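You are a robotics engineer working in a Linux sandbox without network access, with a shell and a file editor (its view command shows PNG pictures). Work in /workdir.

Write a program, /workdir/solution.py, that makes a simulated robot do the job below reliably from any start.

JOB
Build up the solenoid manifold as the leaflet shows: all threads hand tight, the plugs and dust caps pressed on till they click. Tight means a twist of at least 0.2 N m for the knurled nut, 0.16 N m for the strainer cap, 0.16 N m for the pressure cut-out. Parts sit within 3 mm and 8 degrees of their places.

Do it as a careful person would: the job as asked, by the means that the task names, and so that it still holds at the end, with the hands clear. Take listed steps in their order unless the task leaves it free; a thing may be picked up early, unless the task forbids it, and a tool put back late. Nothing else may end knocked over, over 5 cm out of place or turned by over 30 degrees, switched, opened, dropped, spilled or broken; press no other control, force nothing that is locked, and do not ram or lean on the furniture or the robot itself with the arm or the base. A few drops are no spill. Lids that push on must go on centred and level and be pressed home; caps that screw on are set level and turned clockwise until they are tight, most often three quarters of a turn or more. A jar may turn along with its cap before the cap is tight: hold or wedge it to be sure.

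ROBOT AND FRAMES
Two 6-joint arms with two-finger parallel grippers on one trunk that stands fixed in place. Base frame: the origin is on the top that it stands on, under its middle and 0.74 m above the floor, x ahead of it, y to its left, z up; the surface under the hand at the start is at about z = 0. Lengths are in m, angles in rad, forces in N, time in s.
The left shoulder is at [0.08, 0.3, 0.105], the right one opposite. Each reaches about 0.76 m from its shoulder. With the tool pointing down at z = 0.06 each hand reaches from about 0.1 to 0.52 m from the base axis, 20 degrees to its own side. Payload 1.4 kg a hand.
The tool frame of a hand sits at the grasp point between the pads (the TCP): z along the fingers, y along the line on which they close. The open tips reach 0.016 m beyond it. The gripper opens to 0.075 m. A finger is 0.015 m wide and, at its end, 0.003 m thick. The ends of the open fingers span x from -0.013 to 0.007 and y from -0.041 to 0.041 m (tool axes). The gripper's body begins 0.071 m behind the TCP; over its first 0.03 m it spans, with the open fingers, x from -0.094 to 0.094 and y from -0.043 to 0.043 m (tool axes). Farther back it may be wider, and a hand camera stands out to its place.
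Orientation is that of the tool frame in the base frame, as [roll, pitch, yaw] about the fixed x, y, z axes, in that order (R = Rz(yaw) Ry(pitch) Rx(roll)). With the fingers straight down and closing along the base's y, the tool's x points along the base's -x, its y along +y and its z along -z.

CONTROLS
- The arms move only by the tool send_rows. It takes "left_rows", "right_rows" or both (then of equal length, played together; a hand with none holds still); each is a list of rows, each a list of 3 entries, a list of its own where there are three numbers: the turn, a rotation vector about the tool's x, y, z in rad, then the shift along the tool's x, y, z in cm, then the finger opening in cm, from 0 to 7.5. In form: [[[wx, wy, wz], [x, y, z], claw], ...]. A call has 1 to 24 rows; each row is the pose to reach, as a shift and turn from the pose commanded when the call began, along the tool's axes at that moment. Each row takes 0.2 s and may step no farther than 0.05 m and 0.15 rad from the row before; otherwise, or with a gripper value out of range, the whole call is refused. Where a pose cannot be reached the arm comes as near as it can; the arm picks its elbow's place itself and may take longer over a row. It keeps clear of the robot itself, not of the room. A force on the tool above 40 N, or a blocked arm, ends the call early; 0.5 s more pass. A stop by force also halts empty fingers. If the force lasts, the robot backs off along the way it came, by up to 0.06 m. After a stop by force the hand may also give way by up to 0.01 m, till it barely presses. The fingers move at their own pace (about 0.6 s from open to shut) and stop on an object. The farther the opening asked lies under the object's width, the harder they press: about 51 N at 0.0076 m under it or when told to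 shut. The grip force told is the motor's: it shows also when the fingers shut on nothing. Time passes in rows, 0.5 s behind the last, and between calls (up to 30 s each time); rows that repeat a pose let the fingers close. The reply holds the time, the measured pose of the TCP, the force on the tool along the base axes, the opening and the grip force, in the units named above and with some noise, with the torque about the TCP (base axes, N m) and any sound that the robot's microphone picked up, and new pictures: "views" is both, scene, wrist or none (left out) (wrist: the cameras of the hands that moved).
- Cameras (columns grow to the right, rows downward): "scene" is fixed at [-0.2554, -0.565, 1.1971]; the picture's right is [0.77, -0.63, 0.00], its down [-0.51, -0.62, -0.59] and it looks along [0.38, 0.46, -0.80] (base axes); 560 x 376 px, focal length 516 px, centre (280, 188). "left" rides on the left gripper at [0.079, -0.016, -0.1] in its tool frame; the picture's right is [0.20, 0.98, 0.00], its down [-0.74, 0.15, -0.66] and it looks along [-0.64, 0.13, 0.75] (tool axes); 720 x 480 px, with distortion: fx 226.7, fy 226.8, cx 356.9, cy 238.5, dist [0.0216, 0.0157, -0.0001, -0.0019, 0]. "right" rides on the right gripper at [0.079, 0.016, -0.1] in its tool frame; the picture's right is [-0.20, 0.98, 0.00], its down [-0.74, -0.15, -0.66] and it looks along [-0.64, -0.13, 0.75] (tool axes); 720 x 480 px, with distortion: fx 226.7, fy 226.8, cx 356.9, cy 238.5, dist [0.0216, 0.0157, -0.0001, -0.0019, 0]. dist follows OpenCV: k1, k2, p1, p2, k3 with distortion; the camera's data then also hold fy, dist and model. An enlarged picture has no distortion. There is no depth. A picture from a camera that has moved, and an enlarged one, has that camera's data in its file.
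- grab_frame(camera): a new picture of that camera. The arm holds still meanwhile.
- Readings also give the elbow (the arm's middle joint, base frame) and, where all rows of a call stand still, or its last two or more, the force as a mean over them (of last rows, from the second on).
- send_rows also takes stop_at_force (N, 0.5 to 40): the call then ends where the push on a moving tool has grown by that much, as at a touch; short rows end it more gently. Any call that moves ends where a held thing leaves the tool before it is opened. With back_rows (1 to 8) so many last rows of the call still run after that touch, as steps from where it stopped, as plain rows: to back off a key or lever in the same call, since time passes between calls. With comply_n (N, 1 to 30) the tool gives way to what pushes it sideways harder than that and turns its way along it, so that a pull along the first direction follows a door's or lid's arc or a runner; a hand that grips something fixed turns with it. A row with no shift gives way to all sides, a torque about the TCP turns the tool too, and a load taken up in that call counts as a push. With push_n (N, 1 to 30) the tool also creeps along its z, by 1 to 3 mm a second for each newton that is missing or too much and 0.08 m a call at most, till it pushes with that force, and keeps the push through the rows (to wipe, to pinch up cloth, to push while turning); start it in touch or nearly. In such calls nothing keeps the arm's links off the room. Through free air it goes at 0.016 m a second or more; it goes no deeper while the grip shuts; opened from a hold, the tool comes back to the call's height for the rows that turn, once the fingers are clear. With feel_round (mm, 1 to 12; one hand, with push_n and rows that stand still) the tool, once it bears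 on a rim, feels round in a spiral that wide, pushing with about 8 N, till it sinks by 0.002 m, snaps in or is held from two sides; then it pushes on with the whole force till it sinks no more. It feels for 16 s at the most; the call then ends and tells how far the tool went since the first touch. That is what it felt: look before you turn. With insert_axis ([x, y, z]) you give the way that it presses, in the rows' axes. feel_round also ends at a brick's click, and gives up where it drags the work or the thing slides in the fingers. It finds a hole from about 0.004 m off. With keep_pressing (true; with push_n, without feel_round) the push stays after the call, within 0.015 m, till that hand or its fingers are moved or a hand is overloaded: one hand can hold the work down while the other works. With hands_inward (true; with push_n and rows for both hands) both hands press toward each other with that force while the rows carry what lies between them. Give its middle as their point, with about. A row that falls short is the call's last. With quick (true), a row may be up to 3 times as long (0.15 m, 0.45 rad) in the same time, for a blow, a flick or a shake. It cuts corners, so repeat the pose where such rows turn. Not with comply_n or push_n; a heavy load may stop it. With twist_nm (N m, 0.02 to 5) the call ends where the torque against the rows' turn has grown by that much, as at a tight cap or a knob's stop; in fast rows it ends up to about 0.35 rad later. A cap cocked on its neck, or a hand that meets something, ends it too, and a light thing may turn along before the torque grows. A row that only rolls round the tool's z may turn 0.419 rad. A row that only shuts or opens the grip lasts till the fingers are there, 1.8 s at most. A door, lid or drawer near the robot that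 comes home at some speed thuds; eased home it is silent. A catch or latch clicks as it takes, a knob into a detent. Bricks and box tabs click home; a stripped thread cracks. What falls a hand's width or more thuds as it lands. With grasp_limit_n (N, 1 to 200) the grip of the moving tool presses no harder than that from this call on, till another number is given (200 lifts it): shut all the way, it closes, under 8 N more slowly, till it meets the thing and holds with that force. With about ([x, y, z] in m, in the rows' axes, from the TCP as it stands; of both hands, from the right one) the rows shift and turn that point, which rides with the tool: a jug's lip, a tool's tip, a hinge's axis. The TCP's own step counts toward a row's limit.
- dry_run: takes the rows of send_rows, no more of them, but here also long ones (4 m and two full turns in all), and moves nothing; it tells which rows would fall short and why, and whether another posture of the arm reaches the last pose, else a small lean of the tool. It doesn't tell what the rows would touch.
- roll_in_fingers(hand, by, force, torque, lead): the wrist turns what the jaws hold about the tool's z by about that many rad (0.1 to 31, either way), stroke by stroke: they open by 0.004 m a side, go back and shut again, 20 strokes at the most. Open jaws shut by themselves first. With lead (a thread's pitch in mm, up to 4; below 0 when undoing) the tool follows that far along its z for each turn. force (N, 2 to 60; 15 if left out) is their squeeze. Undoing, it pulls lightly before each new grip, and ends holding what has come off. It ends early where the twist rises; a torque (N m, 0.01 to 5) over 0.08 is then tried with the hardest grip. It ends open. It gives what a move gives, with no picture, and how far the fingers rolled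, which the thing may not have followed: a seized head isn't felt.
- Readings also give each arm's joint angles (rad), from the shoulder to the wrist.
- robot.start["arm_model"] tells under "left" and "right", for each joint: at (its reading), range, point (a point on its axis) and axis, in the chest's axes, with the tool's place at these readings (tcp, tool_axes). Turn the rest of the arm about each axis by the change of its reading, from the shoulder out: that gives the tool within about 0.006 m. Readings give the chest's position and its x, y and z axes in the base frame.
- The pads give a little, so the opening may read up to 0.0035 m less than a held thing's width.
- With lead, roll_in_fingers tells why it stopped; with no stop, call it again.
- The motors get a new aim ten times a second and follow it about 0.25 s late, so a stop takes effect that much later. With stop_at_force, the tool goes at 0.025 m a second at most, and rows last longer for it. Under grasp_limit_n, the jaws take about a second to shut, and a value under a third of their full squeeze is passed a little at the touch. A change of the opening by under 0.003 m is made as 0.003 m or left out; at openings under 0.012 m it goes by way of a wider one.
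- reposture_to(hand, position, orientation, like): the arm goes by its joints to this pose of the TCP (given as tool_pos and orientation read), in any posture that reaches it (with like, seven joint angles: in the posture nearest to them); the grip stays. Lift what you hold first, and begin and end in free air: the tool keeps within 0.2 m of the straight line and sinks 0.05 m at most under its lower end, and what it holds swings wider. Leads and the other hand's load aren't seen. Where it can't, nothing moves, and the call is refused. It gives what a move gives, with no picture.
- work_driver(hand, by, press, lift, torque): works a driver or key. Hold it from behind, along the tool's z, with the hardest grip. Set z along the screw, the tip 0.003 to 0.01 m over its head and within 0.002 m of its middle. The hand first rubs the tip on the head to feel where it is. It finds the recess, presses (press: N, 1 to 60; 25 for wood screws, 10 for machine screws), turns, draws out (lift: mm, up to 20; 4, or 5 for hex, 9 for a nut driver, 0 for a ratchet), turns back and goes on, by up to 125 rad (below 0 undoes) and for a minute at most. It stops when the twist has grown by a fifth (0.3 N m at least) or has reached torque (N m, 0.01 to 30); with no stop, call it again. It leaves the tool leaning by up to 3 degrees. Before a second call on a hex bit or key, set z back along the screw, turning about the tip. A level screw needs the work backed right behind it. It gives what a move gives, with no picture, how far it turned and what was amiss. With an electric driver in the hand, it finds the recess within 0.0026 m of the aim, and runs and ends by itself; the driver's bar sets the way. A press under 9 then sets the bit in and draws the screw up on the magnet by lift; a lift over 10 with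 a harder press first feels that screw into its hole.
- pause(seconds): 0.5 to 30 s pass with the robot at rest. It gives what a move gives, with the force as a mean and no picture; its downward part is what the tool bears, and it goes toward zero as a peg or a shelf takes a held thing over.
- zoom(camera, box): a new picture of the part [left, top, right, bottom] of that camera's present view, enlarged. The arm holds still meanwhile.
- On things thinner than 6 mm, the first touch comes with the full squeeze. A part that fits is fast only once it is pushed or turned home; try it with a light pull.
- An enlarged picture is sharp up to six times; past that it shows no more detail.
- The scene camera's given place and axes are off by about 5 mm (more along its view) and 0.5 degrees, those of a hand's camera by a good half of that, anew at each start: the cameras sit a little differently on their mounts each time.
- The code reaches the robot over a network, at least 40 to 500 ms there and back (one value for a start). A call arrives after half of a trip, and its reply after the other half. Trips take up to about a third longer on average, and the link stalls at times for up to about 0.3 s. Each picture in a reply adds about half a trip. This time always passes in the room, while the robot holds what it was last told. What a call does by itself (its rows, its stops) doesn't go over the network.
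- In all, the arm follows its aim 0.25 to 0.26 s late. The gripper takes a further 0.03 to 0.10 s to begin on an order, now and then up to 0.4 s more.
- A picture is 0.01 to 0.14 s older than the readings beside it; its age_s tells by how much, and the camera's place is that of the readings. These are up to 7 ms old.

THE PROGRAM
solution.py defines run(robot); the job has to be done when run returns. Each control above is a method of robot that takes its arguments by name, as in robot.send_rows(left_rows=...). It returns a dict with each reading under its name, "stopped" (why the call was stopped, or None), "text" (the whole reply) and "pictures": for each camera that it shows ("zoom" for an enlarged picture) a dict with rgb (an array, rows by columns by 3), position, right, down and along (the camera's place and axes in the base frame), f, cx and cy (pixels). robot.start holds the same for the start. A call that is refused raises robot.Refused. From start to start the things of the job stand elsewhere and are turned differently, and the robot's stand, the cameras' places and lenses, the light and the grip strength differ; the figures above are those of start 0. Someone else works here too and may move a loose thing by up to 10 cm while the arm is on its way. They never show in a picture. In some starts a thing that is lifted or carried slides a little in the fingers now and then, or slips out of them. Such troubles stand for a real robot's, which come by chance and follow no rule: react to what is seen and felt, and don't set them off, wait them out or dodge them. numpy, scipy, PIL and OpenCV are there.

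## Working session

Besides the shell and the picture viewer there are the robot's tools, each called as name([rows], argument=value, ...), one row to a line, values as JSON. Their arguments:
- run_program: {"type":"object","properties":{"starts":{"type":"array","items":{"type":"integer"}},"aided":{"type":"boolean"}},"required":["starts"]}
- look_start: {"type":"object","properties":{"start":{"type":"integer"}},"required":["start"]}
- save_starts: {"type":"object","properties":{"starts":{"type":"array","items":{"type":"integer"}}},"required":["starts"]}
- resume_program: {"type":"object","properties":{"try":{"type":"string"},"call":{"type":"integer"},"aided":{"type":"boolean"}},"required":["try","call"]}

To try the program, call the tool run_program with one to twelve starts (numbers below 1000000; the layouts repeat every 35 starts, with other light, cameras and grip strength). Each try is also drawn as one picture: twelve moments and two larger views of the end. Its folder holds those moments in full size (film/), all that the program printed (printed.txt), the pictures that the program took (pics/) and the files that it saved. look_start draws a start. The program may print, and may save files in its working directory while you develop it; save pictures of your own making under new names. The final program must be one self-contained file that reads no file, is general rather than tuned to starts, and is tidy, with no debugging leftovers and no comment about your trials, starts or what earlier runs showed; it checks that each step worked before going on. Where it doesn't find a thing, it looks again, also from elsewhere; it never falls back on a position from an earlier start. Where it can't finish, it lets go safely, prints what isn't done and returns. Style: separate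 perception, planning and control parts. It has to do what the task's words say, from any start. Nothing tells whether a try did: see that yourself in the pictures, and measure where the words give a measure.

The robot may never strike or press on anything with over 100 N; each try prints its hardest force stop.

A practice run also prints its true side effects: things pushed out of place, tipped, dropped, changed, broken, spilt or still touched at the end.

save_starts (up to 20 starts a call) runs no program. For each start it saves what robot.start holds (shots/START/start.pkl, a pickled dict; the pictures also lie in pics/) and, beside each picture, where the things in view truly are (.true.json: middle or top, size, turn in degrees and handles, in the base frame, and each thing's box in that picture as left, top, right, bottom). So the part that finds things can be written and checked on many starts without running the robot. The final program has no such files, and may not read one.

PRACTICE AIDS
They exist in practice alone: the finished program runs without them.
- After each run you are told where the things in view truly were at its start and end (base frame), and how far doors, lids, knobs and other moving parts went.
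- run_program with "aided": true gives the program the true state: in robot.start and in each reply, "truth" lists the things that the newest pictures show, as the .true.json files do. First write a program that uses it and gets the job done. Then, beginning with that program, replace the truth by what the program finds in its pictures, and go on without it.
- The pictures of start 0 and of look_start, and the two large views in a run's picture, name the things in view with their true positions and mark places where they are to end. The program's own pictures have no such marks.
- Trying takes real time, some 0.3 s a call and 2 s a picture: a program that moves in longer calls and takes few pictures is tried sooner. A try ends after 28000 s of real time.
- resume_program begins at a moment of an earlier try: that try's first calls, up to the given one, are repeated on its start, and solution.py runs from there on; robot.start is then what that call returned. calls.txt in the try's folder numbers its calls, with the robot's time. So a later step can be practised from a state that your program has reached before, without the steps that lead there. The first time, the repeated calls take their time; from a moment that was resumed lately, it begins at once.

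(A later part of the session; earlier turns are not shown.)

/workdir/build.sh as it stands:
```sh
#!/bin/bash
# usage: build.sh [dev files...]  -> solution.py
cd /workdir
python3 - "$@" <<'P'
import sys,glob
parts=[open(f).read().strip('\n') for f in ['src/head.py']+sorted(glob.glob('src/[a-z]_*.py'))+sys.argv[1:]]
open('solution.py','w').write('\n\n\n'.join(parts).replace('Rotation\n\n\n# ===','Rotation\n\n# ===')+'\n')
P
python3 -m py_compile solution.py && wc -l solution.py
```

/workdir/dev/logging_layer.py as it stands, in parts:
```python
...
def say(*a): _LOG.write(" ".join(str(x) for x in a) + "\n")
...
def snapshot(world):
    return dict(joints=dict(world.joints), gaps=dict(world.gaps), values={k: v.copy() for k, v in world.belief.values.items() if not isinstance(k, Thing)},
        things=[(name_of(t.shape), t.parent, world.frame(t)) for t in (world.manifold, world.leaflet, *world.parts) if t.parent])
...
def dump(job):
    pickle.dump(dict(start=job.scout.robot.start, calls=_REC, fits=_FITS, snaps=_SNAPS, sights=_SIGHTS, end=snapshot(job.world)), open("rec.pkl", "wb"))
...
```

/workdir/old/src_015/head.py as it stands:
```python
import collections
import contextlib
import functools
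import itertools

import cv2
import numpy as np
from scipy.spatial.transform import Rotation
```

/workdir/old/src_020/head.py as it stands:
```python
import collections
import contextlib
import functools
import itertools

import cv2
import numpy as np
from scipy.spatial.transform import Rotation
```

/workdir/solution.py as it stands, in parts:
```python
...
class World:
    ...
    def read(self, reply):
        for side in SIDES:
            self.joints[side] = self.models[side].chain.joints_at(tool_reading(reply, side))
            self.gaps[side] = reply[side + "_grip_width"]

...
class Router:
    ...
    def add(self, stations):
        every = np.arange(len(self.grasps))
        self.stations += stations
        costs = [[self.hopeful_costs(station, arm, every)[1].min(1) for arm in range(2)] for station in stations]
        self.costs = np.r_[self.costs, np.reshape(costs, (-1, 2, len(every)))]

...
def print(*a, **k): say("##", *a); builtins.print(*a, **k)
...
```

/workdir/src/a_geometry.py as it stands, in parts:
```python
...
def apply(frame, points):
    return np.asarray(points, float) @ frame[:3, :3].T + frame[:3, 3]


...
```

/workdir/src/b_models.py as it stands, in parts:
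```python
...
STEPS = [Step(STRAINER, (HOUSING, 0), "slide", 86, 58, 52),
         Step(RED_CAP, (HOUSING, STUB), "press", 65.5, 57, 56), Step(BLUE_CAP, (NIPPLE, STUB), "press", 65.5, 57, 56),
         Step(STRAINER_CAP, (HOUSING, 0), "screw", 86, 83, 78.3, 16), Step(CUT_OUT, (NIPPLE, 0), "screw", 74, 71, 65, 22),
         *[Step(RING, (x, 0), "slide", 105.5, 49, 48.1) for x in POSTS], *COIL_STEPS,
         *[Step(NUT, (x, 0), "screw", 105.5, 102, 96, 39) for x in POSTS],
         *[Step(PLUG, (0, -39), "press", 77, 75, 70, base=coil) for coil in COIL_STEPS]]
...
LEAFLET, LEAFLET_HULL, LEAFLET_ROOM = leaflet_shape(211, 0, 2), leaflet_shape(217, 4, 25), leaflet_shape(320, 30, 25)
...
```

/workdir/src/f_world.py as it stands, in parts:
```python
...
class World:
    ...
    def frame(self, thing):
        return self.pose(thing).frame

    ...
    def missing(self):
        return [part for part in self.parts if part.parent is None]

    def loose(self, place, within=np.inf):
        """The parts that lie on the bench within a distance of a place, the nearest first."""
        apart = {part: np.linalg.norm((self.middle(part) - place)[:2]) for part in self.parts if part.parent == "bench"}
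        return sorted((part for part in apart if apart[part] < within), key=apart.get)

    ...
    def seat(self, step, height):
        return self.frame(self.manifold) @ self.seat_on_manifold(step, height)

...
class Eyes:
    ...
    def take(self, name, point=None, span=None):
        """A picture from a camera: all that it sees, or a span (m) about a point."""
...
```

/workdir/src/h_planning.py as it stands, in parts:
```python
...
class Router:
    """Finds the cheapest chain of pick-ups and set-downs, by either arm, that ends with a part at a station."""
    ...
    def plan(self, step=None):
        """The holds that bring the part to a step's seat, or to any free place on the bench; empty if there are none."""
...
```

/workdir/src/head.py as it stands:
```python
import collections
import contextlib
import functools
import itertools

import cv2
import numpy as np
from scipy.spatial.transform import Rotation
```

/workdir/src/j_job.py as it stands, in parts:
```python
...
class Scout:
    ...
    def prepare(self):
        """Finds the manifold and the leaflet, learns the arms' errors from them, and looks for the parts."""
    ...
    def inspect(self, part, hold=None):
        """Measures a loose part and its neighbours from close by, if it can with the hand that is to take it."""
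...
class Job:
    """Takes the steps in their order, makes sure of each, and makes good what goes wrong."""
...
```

```bash
cd /workdir && cat src/j_job.py; cat dev/logging_layer.py
```

```text
# =====================================================================================================================
# The job: looking round, handling the parts, and the order of work
# =====================================================================================================================


class Scout:
    """Takes the cameras to where they see what is needed."""

    NEAR, FAR = (0.06, 0.09, 0.12), (0.14, 0.18, 0.22)

    def __init__(self, robot, world):
        self.robot, self.world, self.eyes = robot, world, Eyes(robot, world)
        self.finder = Finder(self.eyes)
        self.arms = {side: Arm(robot, world, side) for side in SIDES}

    def park(self, *sides):
        for side in sides:
            if np.abs(self.arms[side].joints - PARKED).max() > 0.1:
                self.arms[side].travel(PARKED)

    def arm(self, side):
        """An arm to work with, once the other is out of its way."""
        self.park(other_side(side))
        return self.arms[side]

    def look_with(self, side, point, distances, near, without=None):
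        """Brings an empty hand's camera to where it sees a point; tells whether there is such a place."""
        for joints in itertools.islice(viewpoints(self.world, side, point, distances, near, without), 4):
            with contextlib.suppress(Trouble):
                self.arm(side).travel(joints, WIDEST)
                return True
        return False

    def look_at(self, point, distances, without=None, span=None, roll=0.0):
        """A picture of a point, or None, from the nearer hand that can get there; roll asks for another side."""
        for side in sorted(SIDES, key=lambda side: np.linalg.norm(point[:2] - self.world.models[side].chain.base)):
            near = self.arms[side].joints.copy()
            near[5] -= np.copysign(roll, near[5])
            if self.look_with(side, point, distances, near, without):
                return self.eyes.take(side, point if span else None, span)
        return None

    def prepare(self):
        """Finds the manifold and the leaflet, learns the arms' errors from them, and looks for the parts."""
        world, eyes = self.world, self.eyes
        for view in self.overviews():
            if eyes.find_manifold(view):
                eyes.find_leaflet(view)
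                break
        else:
            raise Trouble("the manifold is not to be found")
        self.park(*SIDES)
        if not world.leaflet.parent:
            eyes.find_leaflet(eyes.take("scene"))
        eyes.measure_thing(eyes.take("scene", world.frame(world.manifold)[:3, 3], 0.5), world.manifold)
        for side in SIDES:
            self.calibrate(side)
        self.search(lambda: not world.missing())

    def overviews(self):
        yield self.eyes.adopt("scene", self.robot.start["pictures"]["scene"])
        self.park(*SIDES)
        yield self.eyes.take("scene")
        for side in SIDES:
            self.arm(side).travel(FOLDED - [0, 0.1, 0.3, 0, 0, 0])
            yield self.eyes.take(side)

    def calibrate(self, side):
        world, eyes = self.world, self.eyes
        for x, distances, roll in ((0, (0.2, 0.25, 0.3), 0), (-0.06, (0.1, 0.15, 0.2, 0.3), 1.2),
                                   (0.06, (0.1, 0.15, 0.2, 0.3), -1.2)):
            point = apply(world.frame(world.manifold), (x, 0, 0.04))
            if self.look_with(side, point, distances, np.r_[self.arms[side].joints[0], FOLDED[1:5], roll], world.manifold):
                view = eyes.take(side)
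                eyes.measure_fingers(view)
                eyes.measure_thing(view, world.manifold, retries=10)

    def search(self, content, thorough=False):
        """Looks for the missing parts from one place after another, until content() says that it may stop."""
        for views, perched in self.sweeps(thorough):
            self.finder.detect(list(filter(None, views)), perched)
            if content():
                break

    def sweeps(self, thorough):
        """Views of where parts were last, of the whole bench, of what that left hidden, and of all from close by."""
        world, finder = self.world, self.finder
        places = [part.last_place for part in world.missing() if part.last_place is not None]
        centre = places[-1] if places else world.frame(world.manifold)[:3, 3]
        finder.restart()
        for place in places:
            yield [self.look_at(place, self.FAR)], False
        self.park(*SIDES)
        yield self.eyes.tiles("scene", 3), False
        for spot in itertools.islice(finder.spots(centre), 16):
            yield [self.look_at(spot, self.FAR)], False
        if thorough:
            for part in world.loose(centre):
                world.lose(part)
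            finder.restart()
            for spot in itertools.islice(finder.spots(centre), 60):
                yield [self.look_at(spot, self.NEAR)], True

    def inspect(self, part, hold=None):
        """Measures a loose part and its neighbours from close by, if it can with the hand that is to take it."""
        world, middle = self.world, self.world.middle(part)
        if hold and self.look_with(hold.side, middle, self.NEAR, self.arms[hold.side].joints_for(hold.tool)[0], part):
            view = self.eyes.take(hold.side, middle, 0.16)
        else:
            view = self.look_at(middle, self.NEAR + self.FAR, part, 0.16)
        if view and not self.finder.confirm(view, part):
            raise Trouble(f"the {part.kind.name} is not where it was")
        for other in world.loose(middle, 0.08) if view else ():
            if other is not part:
                self.finder.check(view, other)
        if view and world.missing():
            self.finder.detect([view])

    def sight_held(self, side, part, step):
        """Measures how a part sits in the hand, and how it lies to a step's seat; tells whether it was seen."""
        world, eyes = self.world, self.eyes
        view = eyes.take(side, world.middle(part), 0.18)
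        if step:
            eyes.measure_thing(view, world.manifold)
            if step.base and world.mounted(step.base):
                eyes.measure_thing(view, world.mounted(step.base))
        return self.finder.confirm_held(view, part)

    def looks_seated(self, side, part):
        """Whether a part that was just put on is as low as it should be; one that is not there is trouble."""
        world, step, view = self.world, part.step, self.eyes.take(side, self.world.middle(part), 0.2)
        if not self.finder.confirm_mounted(view, part):
            view = self.look_at(world.middle(part), self.NEAR, part, 0.2, roll=1.5) or view
            if not self.finder.confirm_mounted(view, part) and self.finder.absent(view, part):
                world.lose(part)
                raise Trouble(f"the {part.kind.name} did not stay on its seat")
        doubt = np.sqrt(world.belief.spread(world.belief.pose(part))[2, 2])
        return world.belief.values[part][2, 3] < (step.seat + 2.5) * MM + 2 * doubt

    def review(self):
        """Looks over the finished manifold; an outer part that is plainly gone counts as missing."""
        world = self.world
        for x in (HOUSING, 0, NIPPLE):
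            view = self.look_at(apply(world.frame(world.manifold), np.array([x, 0, 120]) * MM), self.NEAR, span=0.3)
            if view and self.eyes.measure_thing(view, world.manifold):
                for part in world.parts:
                    if part.step and part.step.method != "slide":
                        self.finder.check(view, part)


class Handler:
    """Moves parts about, one grasp, carry or set-down at a time, and plans anew after each."""

    def __init__(self, scout):
        self.scout, self.world, self.eyes, self.arms = scout, scout.world, scout.eyes, scout.arms
        self.failed_holds = []

    @contextlib.contextmanager
    def trying(self, hold):
        """The arm for a hold, which is noted if it leads to trouble."""
        try:
            yield self.scout.arm(hold.side)
        except Trouble:
            self.failed_holds.append(hold)
            raise

    def next_hold(self, part, step):
        holds = Router(self.world, part, self.failed_holds).plan(step)
        if not holds and self.failed_holds:
            holds = Router(self.world, part).plan(step)
        if not holds:
            if step:
                self.make_room(part, step)
            raise Trouble(f"no hand can get at the {part.kind.name} and bring it to its place")
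        return holds[0]

    def bring(self, part, step):
        """Makes one move toward a step's seat or, with no step, a free place; gives the hold once the part is there."""
        hold = self.next_hold(part, step)
        if part.parent == "bench":
            self.scout.inspect(part, hold)
            hold = self.next_hold(part, step)
            self.grasp(part, hold)
            self.arms[hold.side].rise(HOVER)
            return None
        if part.parent == "manifold":
            self.grasp(part, hold)
        elif not self.carry(part, hold):
            return None
        elif not hold.station.step:
            self.set_down(part, hold)
        return hold if hold.station.step is step else None

    def grasp(self, part, hold):
        """Comes down on a part, with a last look from just over it, and grips it."""
        world, lift = self.world, hold.station.lift

        def aim(height):
            return shifted(world.frame(part) @ hold.spin @ hold.grasp.frame, height * Z)

        with self.trying(hold) as arm:
            top = apply(world.frame(part), part.kind.hull.corners)[:, 2].max()
            clear = np.clip(top + 7 * MM - apply(aim(0), TIP * Z)[2], 15 * MM, lift)
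            arm.travel(arm.joints_for(aim(lift))[0], hold.opening)
            for height in (lift, clear):
                planned = world.middle(part)
                self.scout.finder.check(self.eyes.take(arm.side, planned, 0.14), part)
                if part.parent is None or np.linalg.norm(world.middle(part) - planned) > 6 * MM:
                    raise Trouble(f"the {part.kind.name} has moved")
                arm.settle(aim(clear), 1.5 * MM, tries=2)
            try:
                arm.settle(aim(3 * MM), 1.5 * MM, 0.008, 1)
                if arm.tool[2, 3] > aim(7 * MM)[2, 3]:
                    raise Trouble(f"the fingers do not get down beside the {part.kind.name}")
                arm.settle(aim(0), 0.7 * MM, 0.004, 2)
                arm.grip(part.kind.squeeze)
                if not arm.holds(hold.grasp.width):
                    raise Trouble(f"the {part.kind.name} was not gripped well")
            except Trouble:
                arm.release(hold.opening)
                arm.rise(lift)
                raise
            world.attach(part, hold)

    def carry(self, part, hold):
        """Takes a held part to over a station; tells whether it still sits in the hand as planned."""
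        world, step = self.world, hold.station.step
        with self.trying(hold) as arm:
            arm.travel(arm.joints_for(shifted(hold.tool, hold.station.lift * Z))[0])
            if step:
                self.eyes.measure_thing(self.eyes.take(arm.side), world.manifold, retries=4)
                if step.base and world.mounted(step.base):
                    world.mount(world.mounted(step.base), step.base, 1 * MM)
            if not self.scout.sight_held(arm.side, part, step) and step and len(self.failed_holds) < 2:
                raise Trouble(f"the {part.kind.name} is not to be seen in the hand")
        return (separation(world.belief.values[part], inv(hold.grasp.frame)) < (3 * MM, 5 * DEG)).all()

    def set_down(self, part, hold):
        frame = hold.station.frame
        tool = frame @ hold.spin @ inv(self.world.belief.values[part])
        with self.trying(hold) as arm:
            arm.settle(shifted(tool, 6 * MM * Z), 1.2 * MM, 0.008, 2)
            if arm.tool[2, 3] > tool[2, 3] + 11 * MM:
                arm.rise(HOVER)
                raise Trouble(f"something lies where the {part.kind.name} was to go")
            arm.glide(shifted(tool, -2 * MM * Z), 0.003)
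            arm.release(hold.opening)
            self.world.put(part, "bench", frame, resting_spread(frame, part.kind, 3 * MM, 5 * DEG))
            arm.rise(HOVER)

    def fit_on(self, part, hold):
        """Puts a held part on its seat, fastens it and lets go; tells whether it felt or sounded home."""
        step = hold.station.step
        with self.trying(hold) as arm:
            seating = Seating(arm, part, hold)
            try:
                if seating.height > step.mouth + 3:
                    seating.hover(6, 1 * MM)
                    self.scout.sight_held(arm.side, part, step)
                    seating.hover(3, 0.5 * MM)
                    seating.lower(max(step.mouth - 6, step.rest))
                    self.scout.sight_held(arm.side, part, step)
                seating.lower(step.rest)
            except Trouble:
                arm.rise(max(step.mouth + 10 - seating.height, 5) * MM)
                raise
            try:
                home = step.method == "slide" or (seating.screw() if step.method == "screw" else seating.press())
            finally:
                seating.leave()
            return home or (step.method == "press" and seating.poke())

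    def take_stock(self):
        """Notices a part that has left a hand, and looks for what has newly gone missing."""
        world = self.world
        for side, arm in self.arms.items():
            if part := world.held(side):
                arm.grip(part.kind.squeeze)
                if arm.holds(part.grasp_width):
                    return
                world.lose(part)
        long_gone = sum(part.last_place is None for part in world.missing())
        if len(world.missing()) > long_gone:
            self.scout.search(lambda: len(world.missing()) <= long_gone)
            for part in world.missing():
                part.last_place = None

    def clear(self, part):
        """Takes a part to a free place on the bench."""
        for _ in range(6):
            with contextlib.suppress(Trouble):
                self.take_stock()
                if part.parent is None or self.bring(part, None):
                    return

    def empty_hands(self):
        for part in filter(None, map(self.world.held, SIDES)):
            self.clear(part)

    def make_room(self, part, step):
        """For a part that cannot be brought to its seat: looks closer, then moves away what lies next to either."""
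        world = self.world
        self.empty_hands()
        if part.parent == "bench":
            self.scout.inspect(part)
        if part.parent and not Router(world, part).plan(step):
            for other in world.loose(world.middle(part), 0.1) + world.loose(world.seat(step, 0)[:3, 3], 0.1):
                if other is not part and Router(world, other).best_hold(0):
                    self.clear(other)
                    break

    def clear_ahead(self, step):
        """Moves away loose parts near a step's seat that the parts which go on before them would wall in."""
        world = self.world
        for part in world.loose(world.seat(step, 0)[:3, 3], 0.11):
            last = max(number for number, other in enumerate(STEPS) if other.kind is part.kind)
            coming = [Body(other.kind.hull, world.seat(other, other.seat))
                      for other in STEPS[:last] if not world.mounted(other)]
            if part.parent == "bench" and coming:
                now, later = (Router(world, part, extra=extra).best_hold(0) for extra in ((), coming))
                if now and (not later or later.cost > now.cost + 1):
                    self.clear(part)


class Job:
    """Takes the steps in their order, makes sure of each, and makes good what goes wrong."""

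    MOVES = 24  # The most moves, good and bad, that one part gets.

    def __init__(self, robot):
        self.world = World(robot.start)
        self.scout = Scout(robot, self.world)
        self.handler, self.unconfirmed = Handler(self.scout), []

    def build(self):
        self.scout.prepare()
        for _ in range(2):
            for step in STEPS:
                if not self.world.mounted(step) and not self.do(step):
                    self.unconfirmed.append(step)
            self.scout.review()
            if all(map(self.world.mounted, STEPS)):
                break

    def do(self, step):
        """Puts one part on; tells whether it is known to be home."""
        handler, fittings, troubles = self.handler, 0, []
        handler.failed_holds = []
        handler.clear_ahead(step)
        for _ in range(self.MOVES):
            part = self.choose(step)
            try:
                if hold := handler.bring(part, step):
                    felt = handler.fit_on(part, hold)
                    seen, fittings = self.scout.looks_seated(hold.side, part), fittings + 1
                    if felt and (seen or fittings > 1):
                        return True
                    if fittings >= 3:
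                        break
            except Trouble as trouble:
                troubles.append(trouble)
                if len(troubles) % 2 == 0:
                    handler.empty_hands()
        if not self.world.mounted(step):
            raise troubles[-1] if troubles else Trouble(f"the {step.kind.name} did not reach its seat")
        return False

    def choose(self, step):
        """The part to go on with: one that is in a hand or on the seat, else the nearest of its kind."""
        world = self.world

        def stock():
            begun = filter(None, [*map(world.held, SIDES), world.mounted(step)])
            return [part for part in (*begun, *world.loose(world.seat(step, 0)[:3, 3])) if part.kind is step.kind]

        with contextlib.suppress(Trouble):
            self.handler.take_stock()
        if any(part and part.kind is not step.kind for part in map(world.held, SIDES)):
            raise Trouble("a part cannot be put down")
        if not stock():
            self.scout.search(stock, thorough=True)
        if not stock():
            raise Trouble(f"no {step.kind.name} is to be found")
        return stock()[0]

    def finish(self):
        """Puts down what is still held, takes the hands away and tells what is not done."""
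        self.handler.empty_hands()
        for side, arm in self.scout.arms.items():
            with contextlib.suppress(Trouble):
                if part := self.world.held(side):
                    arm.release(WIDEST)
                    self.world.lose(part)
                self.scout.park(side)
        for number, step in enumerate(STEPS, 1):
            if not self.world.mounted(step):
                print(f"Not done: part {number}, the {step.kind.name}.")
            elif step in self.unconfirmed:
                print(f"Not known to be home: part {number}, the {step.kind.name}.")


def run(robot):
    job = Job(robot)
    try:
        job.build()
    except Trouble as trouble:
        print(f"Gave up: {trouble}.")
    finally:
        job.finish()

# ---- development logging ----
import pickle, time, traceback, builtins, os
np.set_printoptions(precision=4, suppress=True, linewidth=200)
_LOG = open("log.txt", "w", buffering=1)
_REC, _FITS, _SNAPS, _SIGHTS = [], [], [], []
def say(*a): _LOG.write(" ".join(str(x) for x in a) + "\n")
def print(*a, **k): say("##", *a); builtins.print(*a, **k)
def mmdeg(d): return " ".join("%.1f" % a for a in np.r_[d[:3] / MM, d[3:] / DEG])
def name_of(shape):
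    return next((k.name for k in KINDS if k.shape is shape), "manifold" if shape is MANIFOLD else "leaflet" if shape is LEAFLET else "fingers")
class Spy:
    def __init__(s, robot): s.r, s.start, s.n, s.clock, s.truth = robot, robot.start, 0, 0, []
    def __getattr__(s, name):
        f = getattr(s.r, name)
        if name == "Refused": return f
        def call(**kw):
            r = f(**kw); s.n += 1; s.clock = r.get("clock", s.clock)
            _REC.append((name, kw, {k: v for k, v in r.items() if k != "pictures"},
                         {c: {k: v for k, v in p.items() if k != "rgb"} for c, p in (r.get("pictures") or {}).items()}))
            if r.get("truth"): s.truth = r["truth"].get("things", []) if isinstance(r["truth"], dict) else r["truth"]
            side = "left" if "left_rows" in kw or kw.get("hand") == "left" else "right"
            if name not in ("zoom", "grab_frame", "dry_run"):
                extra = [l for l in r["text"].split("\n") if l.strip() and not l.lstrip().startswith(("left_", "right_", "clock", "chest", "left joints", "right joints", "stopped"))]
                say("[%d %.0fs]" % (s.n, s.clock), name[:4], side[0], len(kw.get(side + "_rows", [])), {k: v for k, v in kw.items() if "rows" not in k} or "",
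                    "gap %.1f" % (r[side + "_grip_width"] * 1000), "g", r[side + "_finger_force"], "F", r[side + "_contact_force"], "T", r[side + "_torque"], (r["stopped"] or "")[:90], " / ".join(extra)[:300])
            else: say("[%d]" % s.n, name, kw.get("camera"))
            return r
        return call
def snapshot(world):
    return dict(joints=dict(world.joints), gaps=dict(world.gaps), values={k: v.copy() for k, v in world.belief.values.items() if not isinstance(k, Thing)},
        things=[(name_of(t.shape), t.parent, world.frame(t)) for t in (world.manifold, world.leaflet, *world.parts) if t.parent])
def _note(self, view, shape, best, step, surprise):
    say("    fit", view.name, name_of(shape), "q%.2f n%d s%.1f |" % (best.quality, best.count, surprise), mmdeg(step))
    _FITS.append(dict(call=view.call, camera=view.camera, wood=view.wood, shape=name_of(shape), frame=best.frame, quality=best.quality, count=best.count, surprise=surprise, name=view.name, step=step,
        information=best.information, **{**snapshot(self.world), "all_joints": dict(self.world.joints), "joints": view.joints}))
Eyes.note = _note
def _wrap(cls, name, before=None, after=None):
    f = getattr(cls, name)
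    def g(self, *a, **k):
        if before: before(self, *a, **k)
        t = time.process_time(); r = f(self, *a, **k)
        if after: after(self, r, time.process_time() - t, *a, **k)
        return r
    setattr(cls, name, g)
def _adopted(self, view, t, *a, **k):
    view.call = self.robot.n; _SNAPS.append(dict(call=view.call, name=view.name, camera=view.camera, wood=view.wood, **snapshot(self.world)))
_wrap(Eyes, "adopt", after=_adopted)
def _identified(self, f, t, view, place, *a, **k):
    say("    cand", view.call, (place[:2] * 1000).round(), f.kind.name, "up", f.frame[2, :3].round() + 0, "m%.0f q%.2f sh%.2f cpu %.1f" % (f.merit, f.quality, f.shown, t))
    _SIGHTS.append(dict(call=view.call, place=place, kind=f.kind.name, frame=f.frame, merit=f.merit, quality=f.quality, shown=f.shown))
_wrap(Finder, "identify", after=_identified)
_presence = presence
def presence(view, body, others):
    p = _presence(view, body, others); say("    presence", name_of(body.shape), "%.2f" % p); return p
_wrap(Arm, "glide", after=lambda self, r, t, tool, *a, **k: say("    miss", mmdeg(difference(self.tool, tool))))
_wrap(Arm, "travel", after=lambda self, r, t, goal, *a, **k: say("    arrive", ((self.joints - goal) * 1000).round(), "cpu %.1f" % t))
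def _hold(h): return "%s(%.3f %.3f) t%d o%.0f c%.1f" % (h.side[0], *h.tool[:2, 3], np.arccos(-h.tool[2, 2].clip(-1, 1)) / DEG * np.sign(h.tool[2, 0]), (h.opening - h.grasp.width) * 500, h.cost) + (" s%.1f" % h.stroke if h.stroke else "")
_wrap(Router, "plan", after=lambda self, H, t, *a, **k: say("  plan", self.kind.name, "cpu %.1f" % t, " | ".join(map(_hold, H))))
for _c, _n in [(Scout, "inspect"), (Scout, "looks_seated")] + [(Handler, n) for n in ("grasp", "carry", "set_down", "fit_on", "clear", "make_room")]:
    _wrap(_c, _n, before=lambda self, *a, _n=_n, **k: (lambda part: say("==", _n, part.kind.name, part.parent and (self.world.middle(part) * 1000).round(1), "%.0fs" % self.eyes.robot.clock))(next(x for x in a if isinstance(x, Thing))))
_wrap(Scout, "search", before=lambda self, *a, **k: say("== search", k, [p.kind.name for p in self.world.missing()]), after=lambda self, r, t, *a, **k: say("== searched; missing", [p.kind.name for p in self.world.missing()]))
def truth_near(robot, point):
    T = [t for t in robot.truth if "centre" in t and np.linalg.norm((np.array(t["centre"]) - point)[:2]) < 0.025 and t["centre"][2] > 0.03]
    return " ; ".join("%s %s y%s t%s %s" % (t["name"], t["centre"], t["yaw"], t["tilt"], t["foot_top_z"]) for t in T[-9:])
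def _at(self, tag):
    f = inv(self.world.seat(self.step, 0)) @ self.arm.tool @ self.in_hand
    say("    AT", tag, (f[:3, 3] / MM).round(1), "tilt", (f[:2, 2] / DEG).round(1), "turn %.2f" % self.turn)
for _n in ("hover", "lower", "stir", "press", "stroke", "regrip", "poke"):
    _wrap(Seating, _n, before=(lambda self, *a, **k: _at(self, "caught")) if _n == "stir" else None, after=None if _n == "poke" else lambda self, r, t, *a, _n=_n, **k: _at(self, "%s %s" % (_n, "" if r is None else r)))
def _seated(self, r, t, side, part):
    f = self.world.belief.values[part]
    say("  SEATED", part.kind.name, r, (f[:3, 3] / MM).round(1), (rotvec(f) / DEG).round(1), "sd %.1f" % (np.sqrt(self.world.belief.spread(self.world.belief.pose(part))[2, 2]) / MM), "TRUTH", truth_near(self.robot, self.world.middle(part)))
_wrap(Scout, "looks_seated", after=_seated)
_wrap(Job, "do", before=lambda self, step: say("#### step", STEPS.index(step) + 1, step.kind.name, "%.0fs" % self.scout.robot.clock), after=lambda self, r, t, step: (say("#### done", step.kind.name, r, "cpu %.0f" % t), dump(self)))
_wrap(Trouble, "__init__", before=lambda self, *a: say("!! TROUBLE", str(a[0])[:100], "<", " < ".join(f.name for f in traceback.extract_stack()[::-1] if f.name not in ("g", "<lambda>"))[:110]))
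def dump(job):
    pickle.dump(dict(start=job.scout.robot.start, calls=_REC, fits=_FITS, snaps=_SNAPS, sights=_SIGHTS, end=snapshot(job.world)), open("rec.pkl", "wb"))
def run(robot):
    job = Job(Spy(robot))
    try:
        try: job.build()
        except Trouble as trouble: print(f"Gave up: {trouble}.")
        finally: job.finish()
    except Exception: print(traceback.format_exc()[-700:])
    print("end %.0fs cpu %.0f" % (job.scout.robot.clock, time.process_time())); dump(job)
```

```bash
cd /workdir && cat > tools/flakes.py <<'E'
"""Poor man's pyflakes: undefined globals, unused globals, unknown attributes."""
import ast, sys, builtins, symtable, re
path = sys.argv[1]; src = open(path).read()
top = symtable.symtable(src, path, 'exec')
defined = {s.get_name() for s in top.get_symbols() if s.is_assigned() or s.is_imported() or s.is_namespace()}
used = set()
def walk(t):
    for s in t.get_symbols():
        if s.is_referenced() and (s.is_global() or t is top):
            used.add(s.get_name())
            if s.get_name() not in defined and not hasattr(builtins, s.get_name()): print('undefined', s.get_name(), 'in', t.get_name(), t.get_lineno())
        if t is not top and t.get_type() == 'function' and s.is_local() and not s.is_referenced() and not s.get_name().startswith(('_', '.')) and not s.is_parameter():
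            if not any(s.get_name() in [x.get_name() for x in c.get_symbols()] for c in t.get_children()): print('unused local', s.get_name(), t.get_name())
    for c in t.get_children(): walk(c)
walk(top)
print('unused globals', sorted(defined - used - {'run'}))
tree = ast.parse(src)
attrs = {n.attr for n in ast.walk(tree) if isinstance(n, ast.Attribute) and isinstance(n.ctx, ast.Load)}
for c in ast.walk(tree):
    if isinstance(c, ast.ClassDef):
        for f in c.body:
            if isinstance(f, ast.FunctionDef) and f.name not in attrs and not f.name.startswith('__'): print('unused method', c.name, f.name)
for i, l in enumerate(src.split('\n'), 1):
    if len(l) > 125: print('long line', i, len(l))
E
./build.sh && python3 tools/flakes.py solution.py; cat dev/rl.py dev/lib2.py; ls runs; python3 -c "
import json;d=json.load(open('shots/3/pics/000_scene.true.json'));print(json.dumps(d)[:1500])"
```

```text
2370 solution.py
unused local angles lathe
unused local grow lathe
unused local ring block
unused local a tube
unused local b tube
unused local z tube
unused local pitches __init__
unused local side finger_shape
unused local z finger_shape
unused local square match
unused local rays match
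unused local links arm_bodies
unused local size tiles
unused local y find_manifold
unused local frame find_leaflet
unused local local floor_at
unused local known blots
unused local tool exits
unused local station add
unused local marks rows_along
unused local way glide
unused local height stir
unused local twist stir
unused globals ['NUT', 'PLUG', 'RING']
long line 276 140
exec(open('/workdir/dev/lib2.py').read())
from PIL import Image
class Run:
    def __init__(s,d):
        s.d=d=glob.glob('/workdir/runs/'+d+'*')[0] if not os.path.isdir(d) else d
        s.rec=pickle.load(open(d+'/rec.pkl','rb')); s.calls=s.rec['calls']; s.fits=s.rec['fits']
        z=sorted(glob.glob(d+'/pics/*_zoom.png'),key=lambda f:int(os.path.basename(f).split('_')[0])); n=[i+1 for i,c in enumerate(s.calls) if c[0]=='zoom']
        s.files=dict(zip(n,z)); assert len(n)==len(z),(len(n),len(z))
    def rgb(s,n): return np.array(Image.open(s.files[n]).convert('RGB'))
    def pic(s,n): return dict(s.calls[n-1][3]['zoom'],rgb=s.rgb(n))
    def view(s,f):
        v=View(s.pic(f['call'])); v.camera=f['camera']; v.wood=f['wood']; return v
    def sheet(s,ns,out,cols=3,w=480):
        ims=[]
        for n in ns:
            im=s.rgb(n).copy(); cv2.putText(im,str(n),(5,30),0,1,(0,255,255),2); ims.append(im)
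        mont(ims,out,cols,w)
SHAPES={k.name:k.shape for k in KINDS}; SHAPES.update(manifold=MANIFOLD,leaflet=LEAFLET)
import sys,pickle,time,json,glob,os
sys.path.insert(0,'/workdir/tools')
from mont import mont
for _f in ['src/head.py']+sorted(glob.glob('src/[a-z]_*.py',root_dir='/workdir')): exec(compile(open('/workdir/'+_f).read(),_f,'exec'))
exec(open('/workdir/dev/ba1.py').read())
002_start1
003_start0
004_start0
005_start0
006_start0
007_start0
008_start0
008_start2
008_start7
008_start9
009_start0
010_start0
011_start9
012_start0
013_start0
013_start3
014_start0
014_start3
015_start0
015_start1
015_start5
016_start0
017_start0
018_start0
019_start0
020_start0
{"time_s": 0.0, "things": [{"name": "seal ring", "centre": [0.274, 0.461, 0.004], "size": [0.023, 0.023, 0.008], "yaw": -28.0, "tilt": 0, "foot_top_z": [0.0, 0.008], "box": [215, 260, 227, 272]}, {"name": "valve coil", "centre": [0.202, 0.47, 0.02], "size": [0.038, 0.071, 0.04], "yaw": 125.0, "tilt": 0, "foot_top_z": [0.0, 0.04], "box": [221, 272, 258, 302]}, {"name": "seal ring", "centre": [0.315, 0.598, 0.004], "size": [0.023, 0.023, 0.008], "yaw": -174.0, "tilt": 0, "foot_top_z": [0.0, 0.008], "box": [149, 286, 162, 299]}, {"name": "valve coil", "centre": [0.393, 0.547, 0.02], "size": [0.038, 0.071, 0.04], "yaw": -90.0, "tilt": 0, "foot_top_z": [0.0, 0.04], "box": [136, 231, 170, 269]}, {"name": "seal ring", "centre": [0.575, 0.459, 0.004], "size": [0.023, 0.023, 0.008], "yaw": -145.0, "tilt": 0, "foot_top_z": [0.0, 0.008], "box": [139, 186, 149, 195]}, {"name": "valve coil", "centre": [0.356, 0.686, 0.02], "size": [0.038, 0.071, 0.04], "yaw": -19.0, "tilt": 0, "foot_top_z": [0.0, 0.04], "box": [82, 288, 126, 322]}, {"name": "mesh strainer", "centre": [0.121, 0.547, 0.024], "size": [0.02, 0.02, 0.048], "yaw":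 9.0, "tilt": 0, "foot_top_z": [0.0, 0.048], "box": [229, 325, 241, 347]}, {"name": "knurled nut", "centre": [0.345, -0.172, 0.008], "size": [0.027, 0.027, 0.016], "yaw": 38.0, "tilt": 0, "foot_top_z": [0.0, 0.016], "box": [375, 115, 386, 124]}, {"name": "coil plug", "centre": [0.367, -0.096, 0.013], "size": [0.025, 0.038, 0.036], "yaw": -11.0, "tilt": 90, "foot_top_z"
```

```bash
cd /workdir && cat > dev/survey.py <<'E'
_STAGES = {}
def _survey(self):
    self.scout.prepare()
    _STAGES["prepared"] = snapshot(self.world); say("#### prepared %.0fs cpu %.0f" % (self.scout.robot.clock, time.process_time()))
    print("prepared %.0fs missing" % self.scout.robot.clock, [p.kind.name for p in self.world.missing()])
    w = self.world
    if w.leaflet.parent:
        self.scout.eyes.take("scene", apply(w.frame(w.leaflet), LEAFLET.middle), 0.5)
    done = set()
    for step in STEPS:
        parts = [p for p in w.loose(w.seat(step, 0)[:3, 3]) if p.kind is step.kind and p not in done]
        if not parts: continue
        part = parts[0]; done.add(part)
        try:
            holds = Router(w, part).plan(step)
            self.scout.inspect(part, holds[0] if holds else None)
        except Trouble as t: pass
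    _STAGES["inspected"] = snapshot(self.world)
    pickle.dump(_STAGES, open("stages.pkl", "wb"))
    print("inspected; missing", [p.kind.name for p in self.world.missing()])
Job.build = _survey
Job.finish = lambda self: None
E
./build.sh dev/logging_layer.py dev/survey.py
```

```text
2481 solution.py
```

run_program(starts=[0], aided=true)

```text
start 0: the program ran to its end; ended at 166 s after 96 calls; force stops 0; side effects: none; picture: runs/021_start0/film.png
truly, at the start (base frame, m): seal ring middle [0.221, 0.168, 0.004], turned 94.0 degrees; valve coil middle [0.174, 0.244, 0.02], turned -83.0 degrees; seal ring middle [0.328, 0.429, 0.004], turned 26.0 degrees; valve coil middle [0.252, 0.263, 0.02], turned 174.0 degrees; seal ring middle [0.377, 0.496, 0.004], turned 117.0 degrees; valve coil middle [0.451, 0.272, 0.02], turned -176.0 degrees; mesh strainer middle [0.502, 0.408, 0.024], turned 157.0 degrees; knurled nut middle [0.087, 0.135, 0.008], turned 127.0 degrees; coil plug middle [0.244, 0.093, 0.013], turned -1.0 degrees; knurled nut middle [0.145, 0.039, 0.008], turned -115.0 degrees; coil plug middle [0.357, 0.045, 0.021], turned 24.0 degrees; knurled nut middle [0.457, 0.031, 0.008], turned 108.0 degrees; coil plug middle [0.181, -0.092, 0.013], turned 8.0 degrees; strainer cap middle [0.275, 0.642, 0.014], turned -152.0 degrees; pressure cut-out middle [0.227, -0.3, 0.013], turned -18.0 degrees; dust cap middle [0.458, 0.095, 0.008], turned -158.0 degrees
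truly, at the end (base frame, m): seal ring middle [0.221, 0.168, 0.004], turned 94.0 degrees; valve coil middle [0.174, 0.244, 0.02], turned -83.0 degrees; seal ring middle [0.328, 0.429, 0.004], turned 26.0 degrees; valve coil middle [0.252, 0.263, 0.02], turned 174.0 degrees; seal ring middle [0.377, 0.496, 0.004], turned 117.0 degrees; valve coil middle [0.451, 0.272, 0.02], turned -176.0 degrees; mesh strainer middle [0.502, 0.408, 0.024], turned 157.0 degrees; knurled nut middle [0.087, 0.135, 0.008], turned 127.0 degrees; coil plug middle [0.244, 0.093, 0.013], turned -1.0 degrees; knurled nut middle [0.145, 0.039, 0.008], turned -115.0 degrees; coil plug middle [0.357, 0.045, 0.021], turned 24.0 degrees; knurled nut middle [0.457, 0.031, 0.008], turned 108.0 degrees; coil plug middle [0.181, -0.092, 0.013], turned 8.0 degrees; strainer cap middle [0.275, 0.642, 0.014], turned -152.0 degrees; pressure cut-out middle [0.227, -0.3, 0.013], turned -18.0 degrees; dust cap middle [0.458, 0.095, 0.008], turned -158.0 degrees
prepared 43s missing []
inspected; missing []
end 165s cpu 33
```

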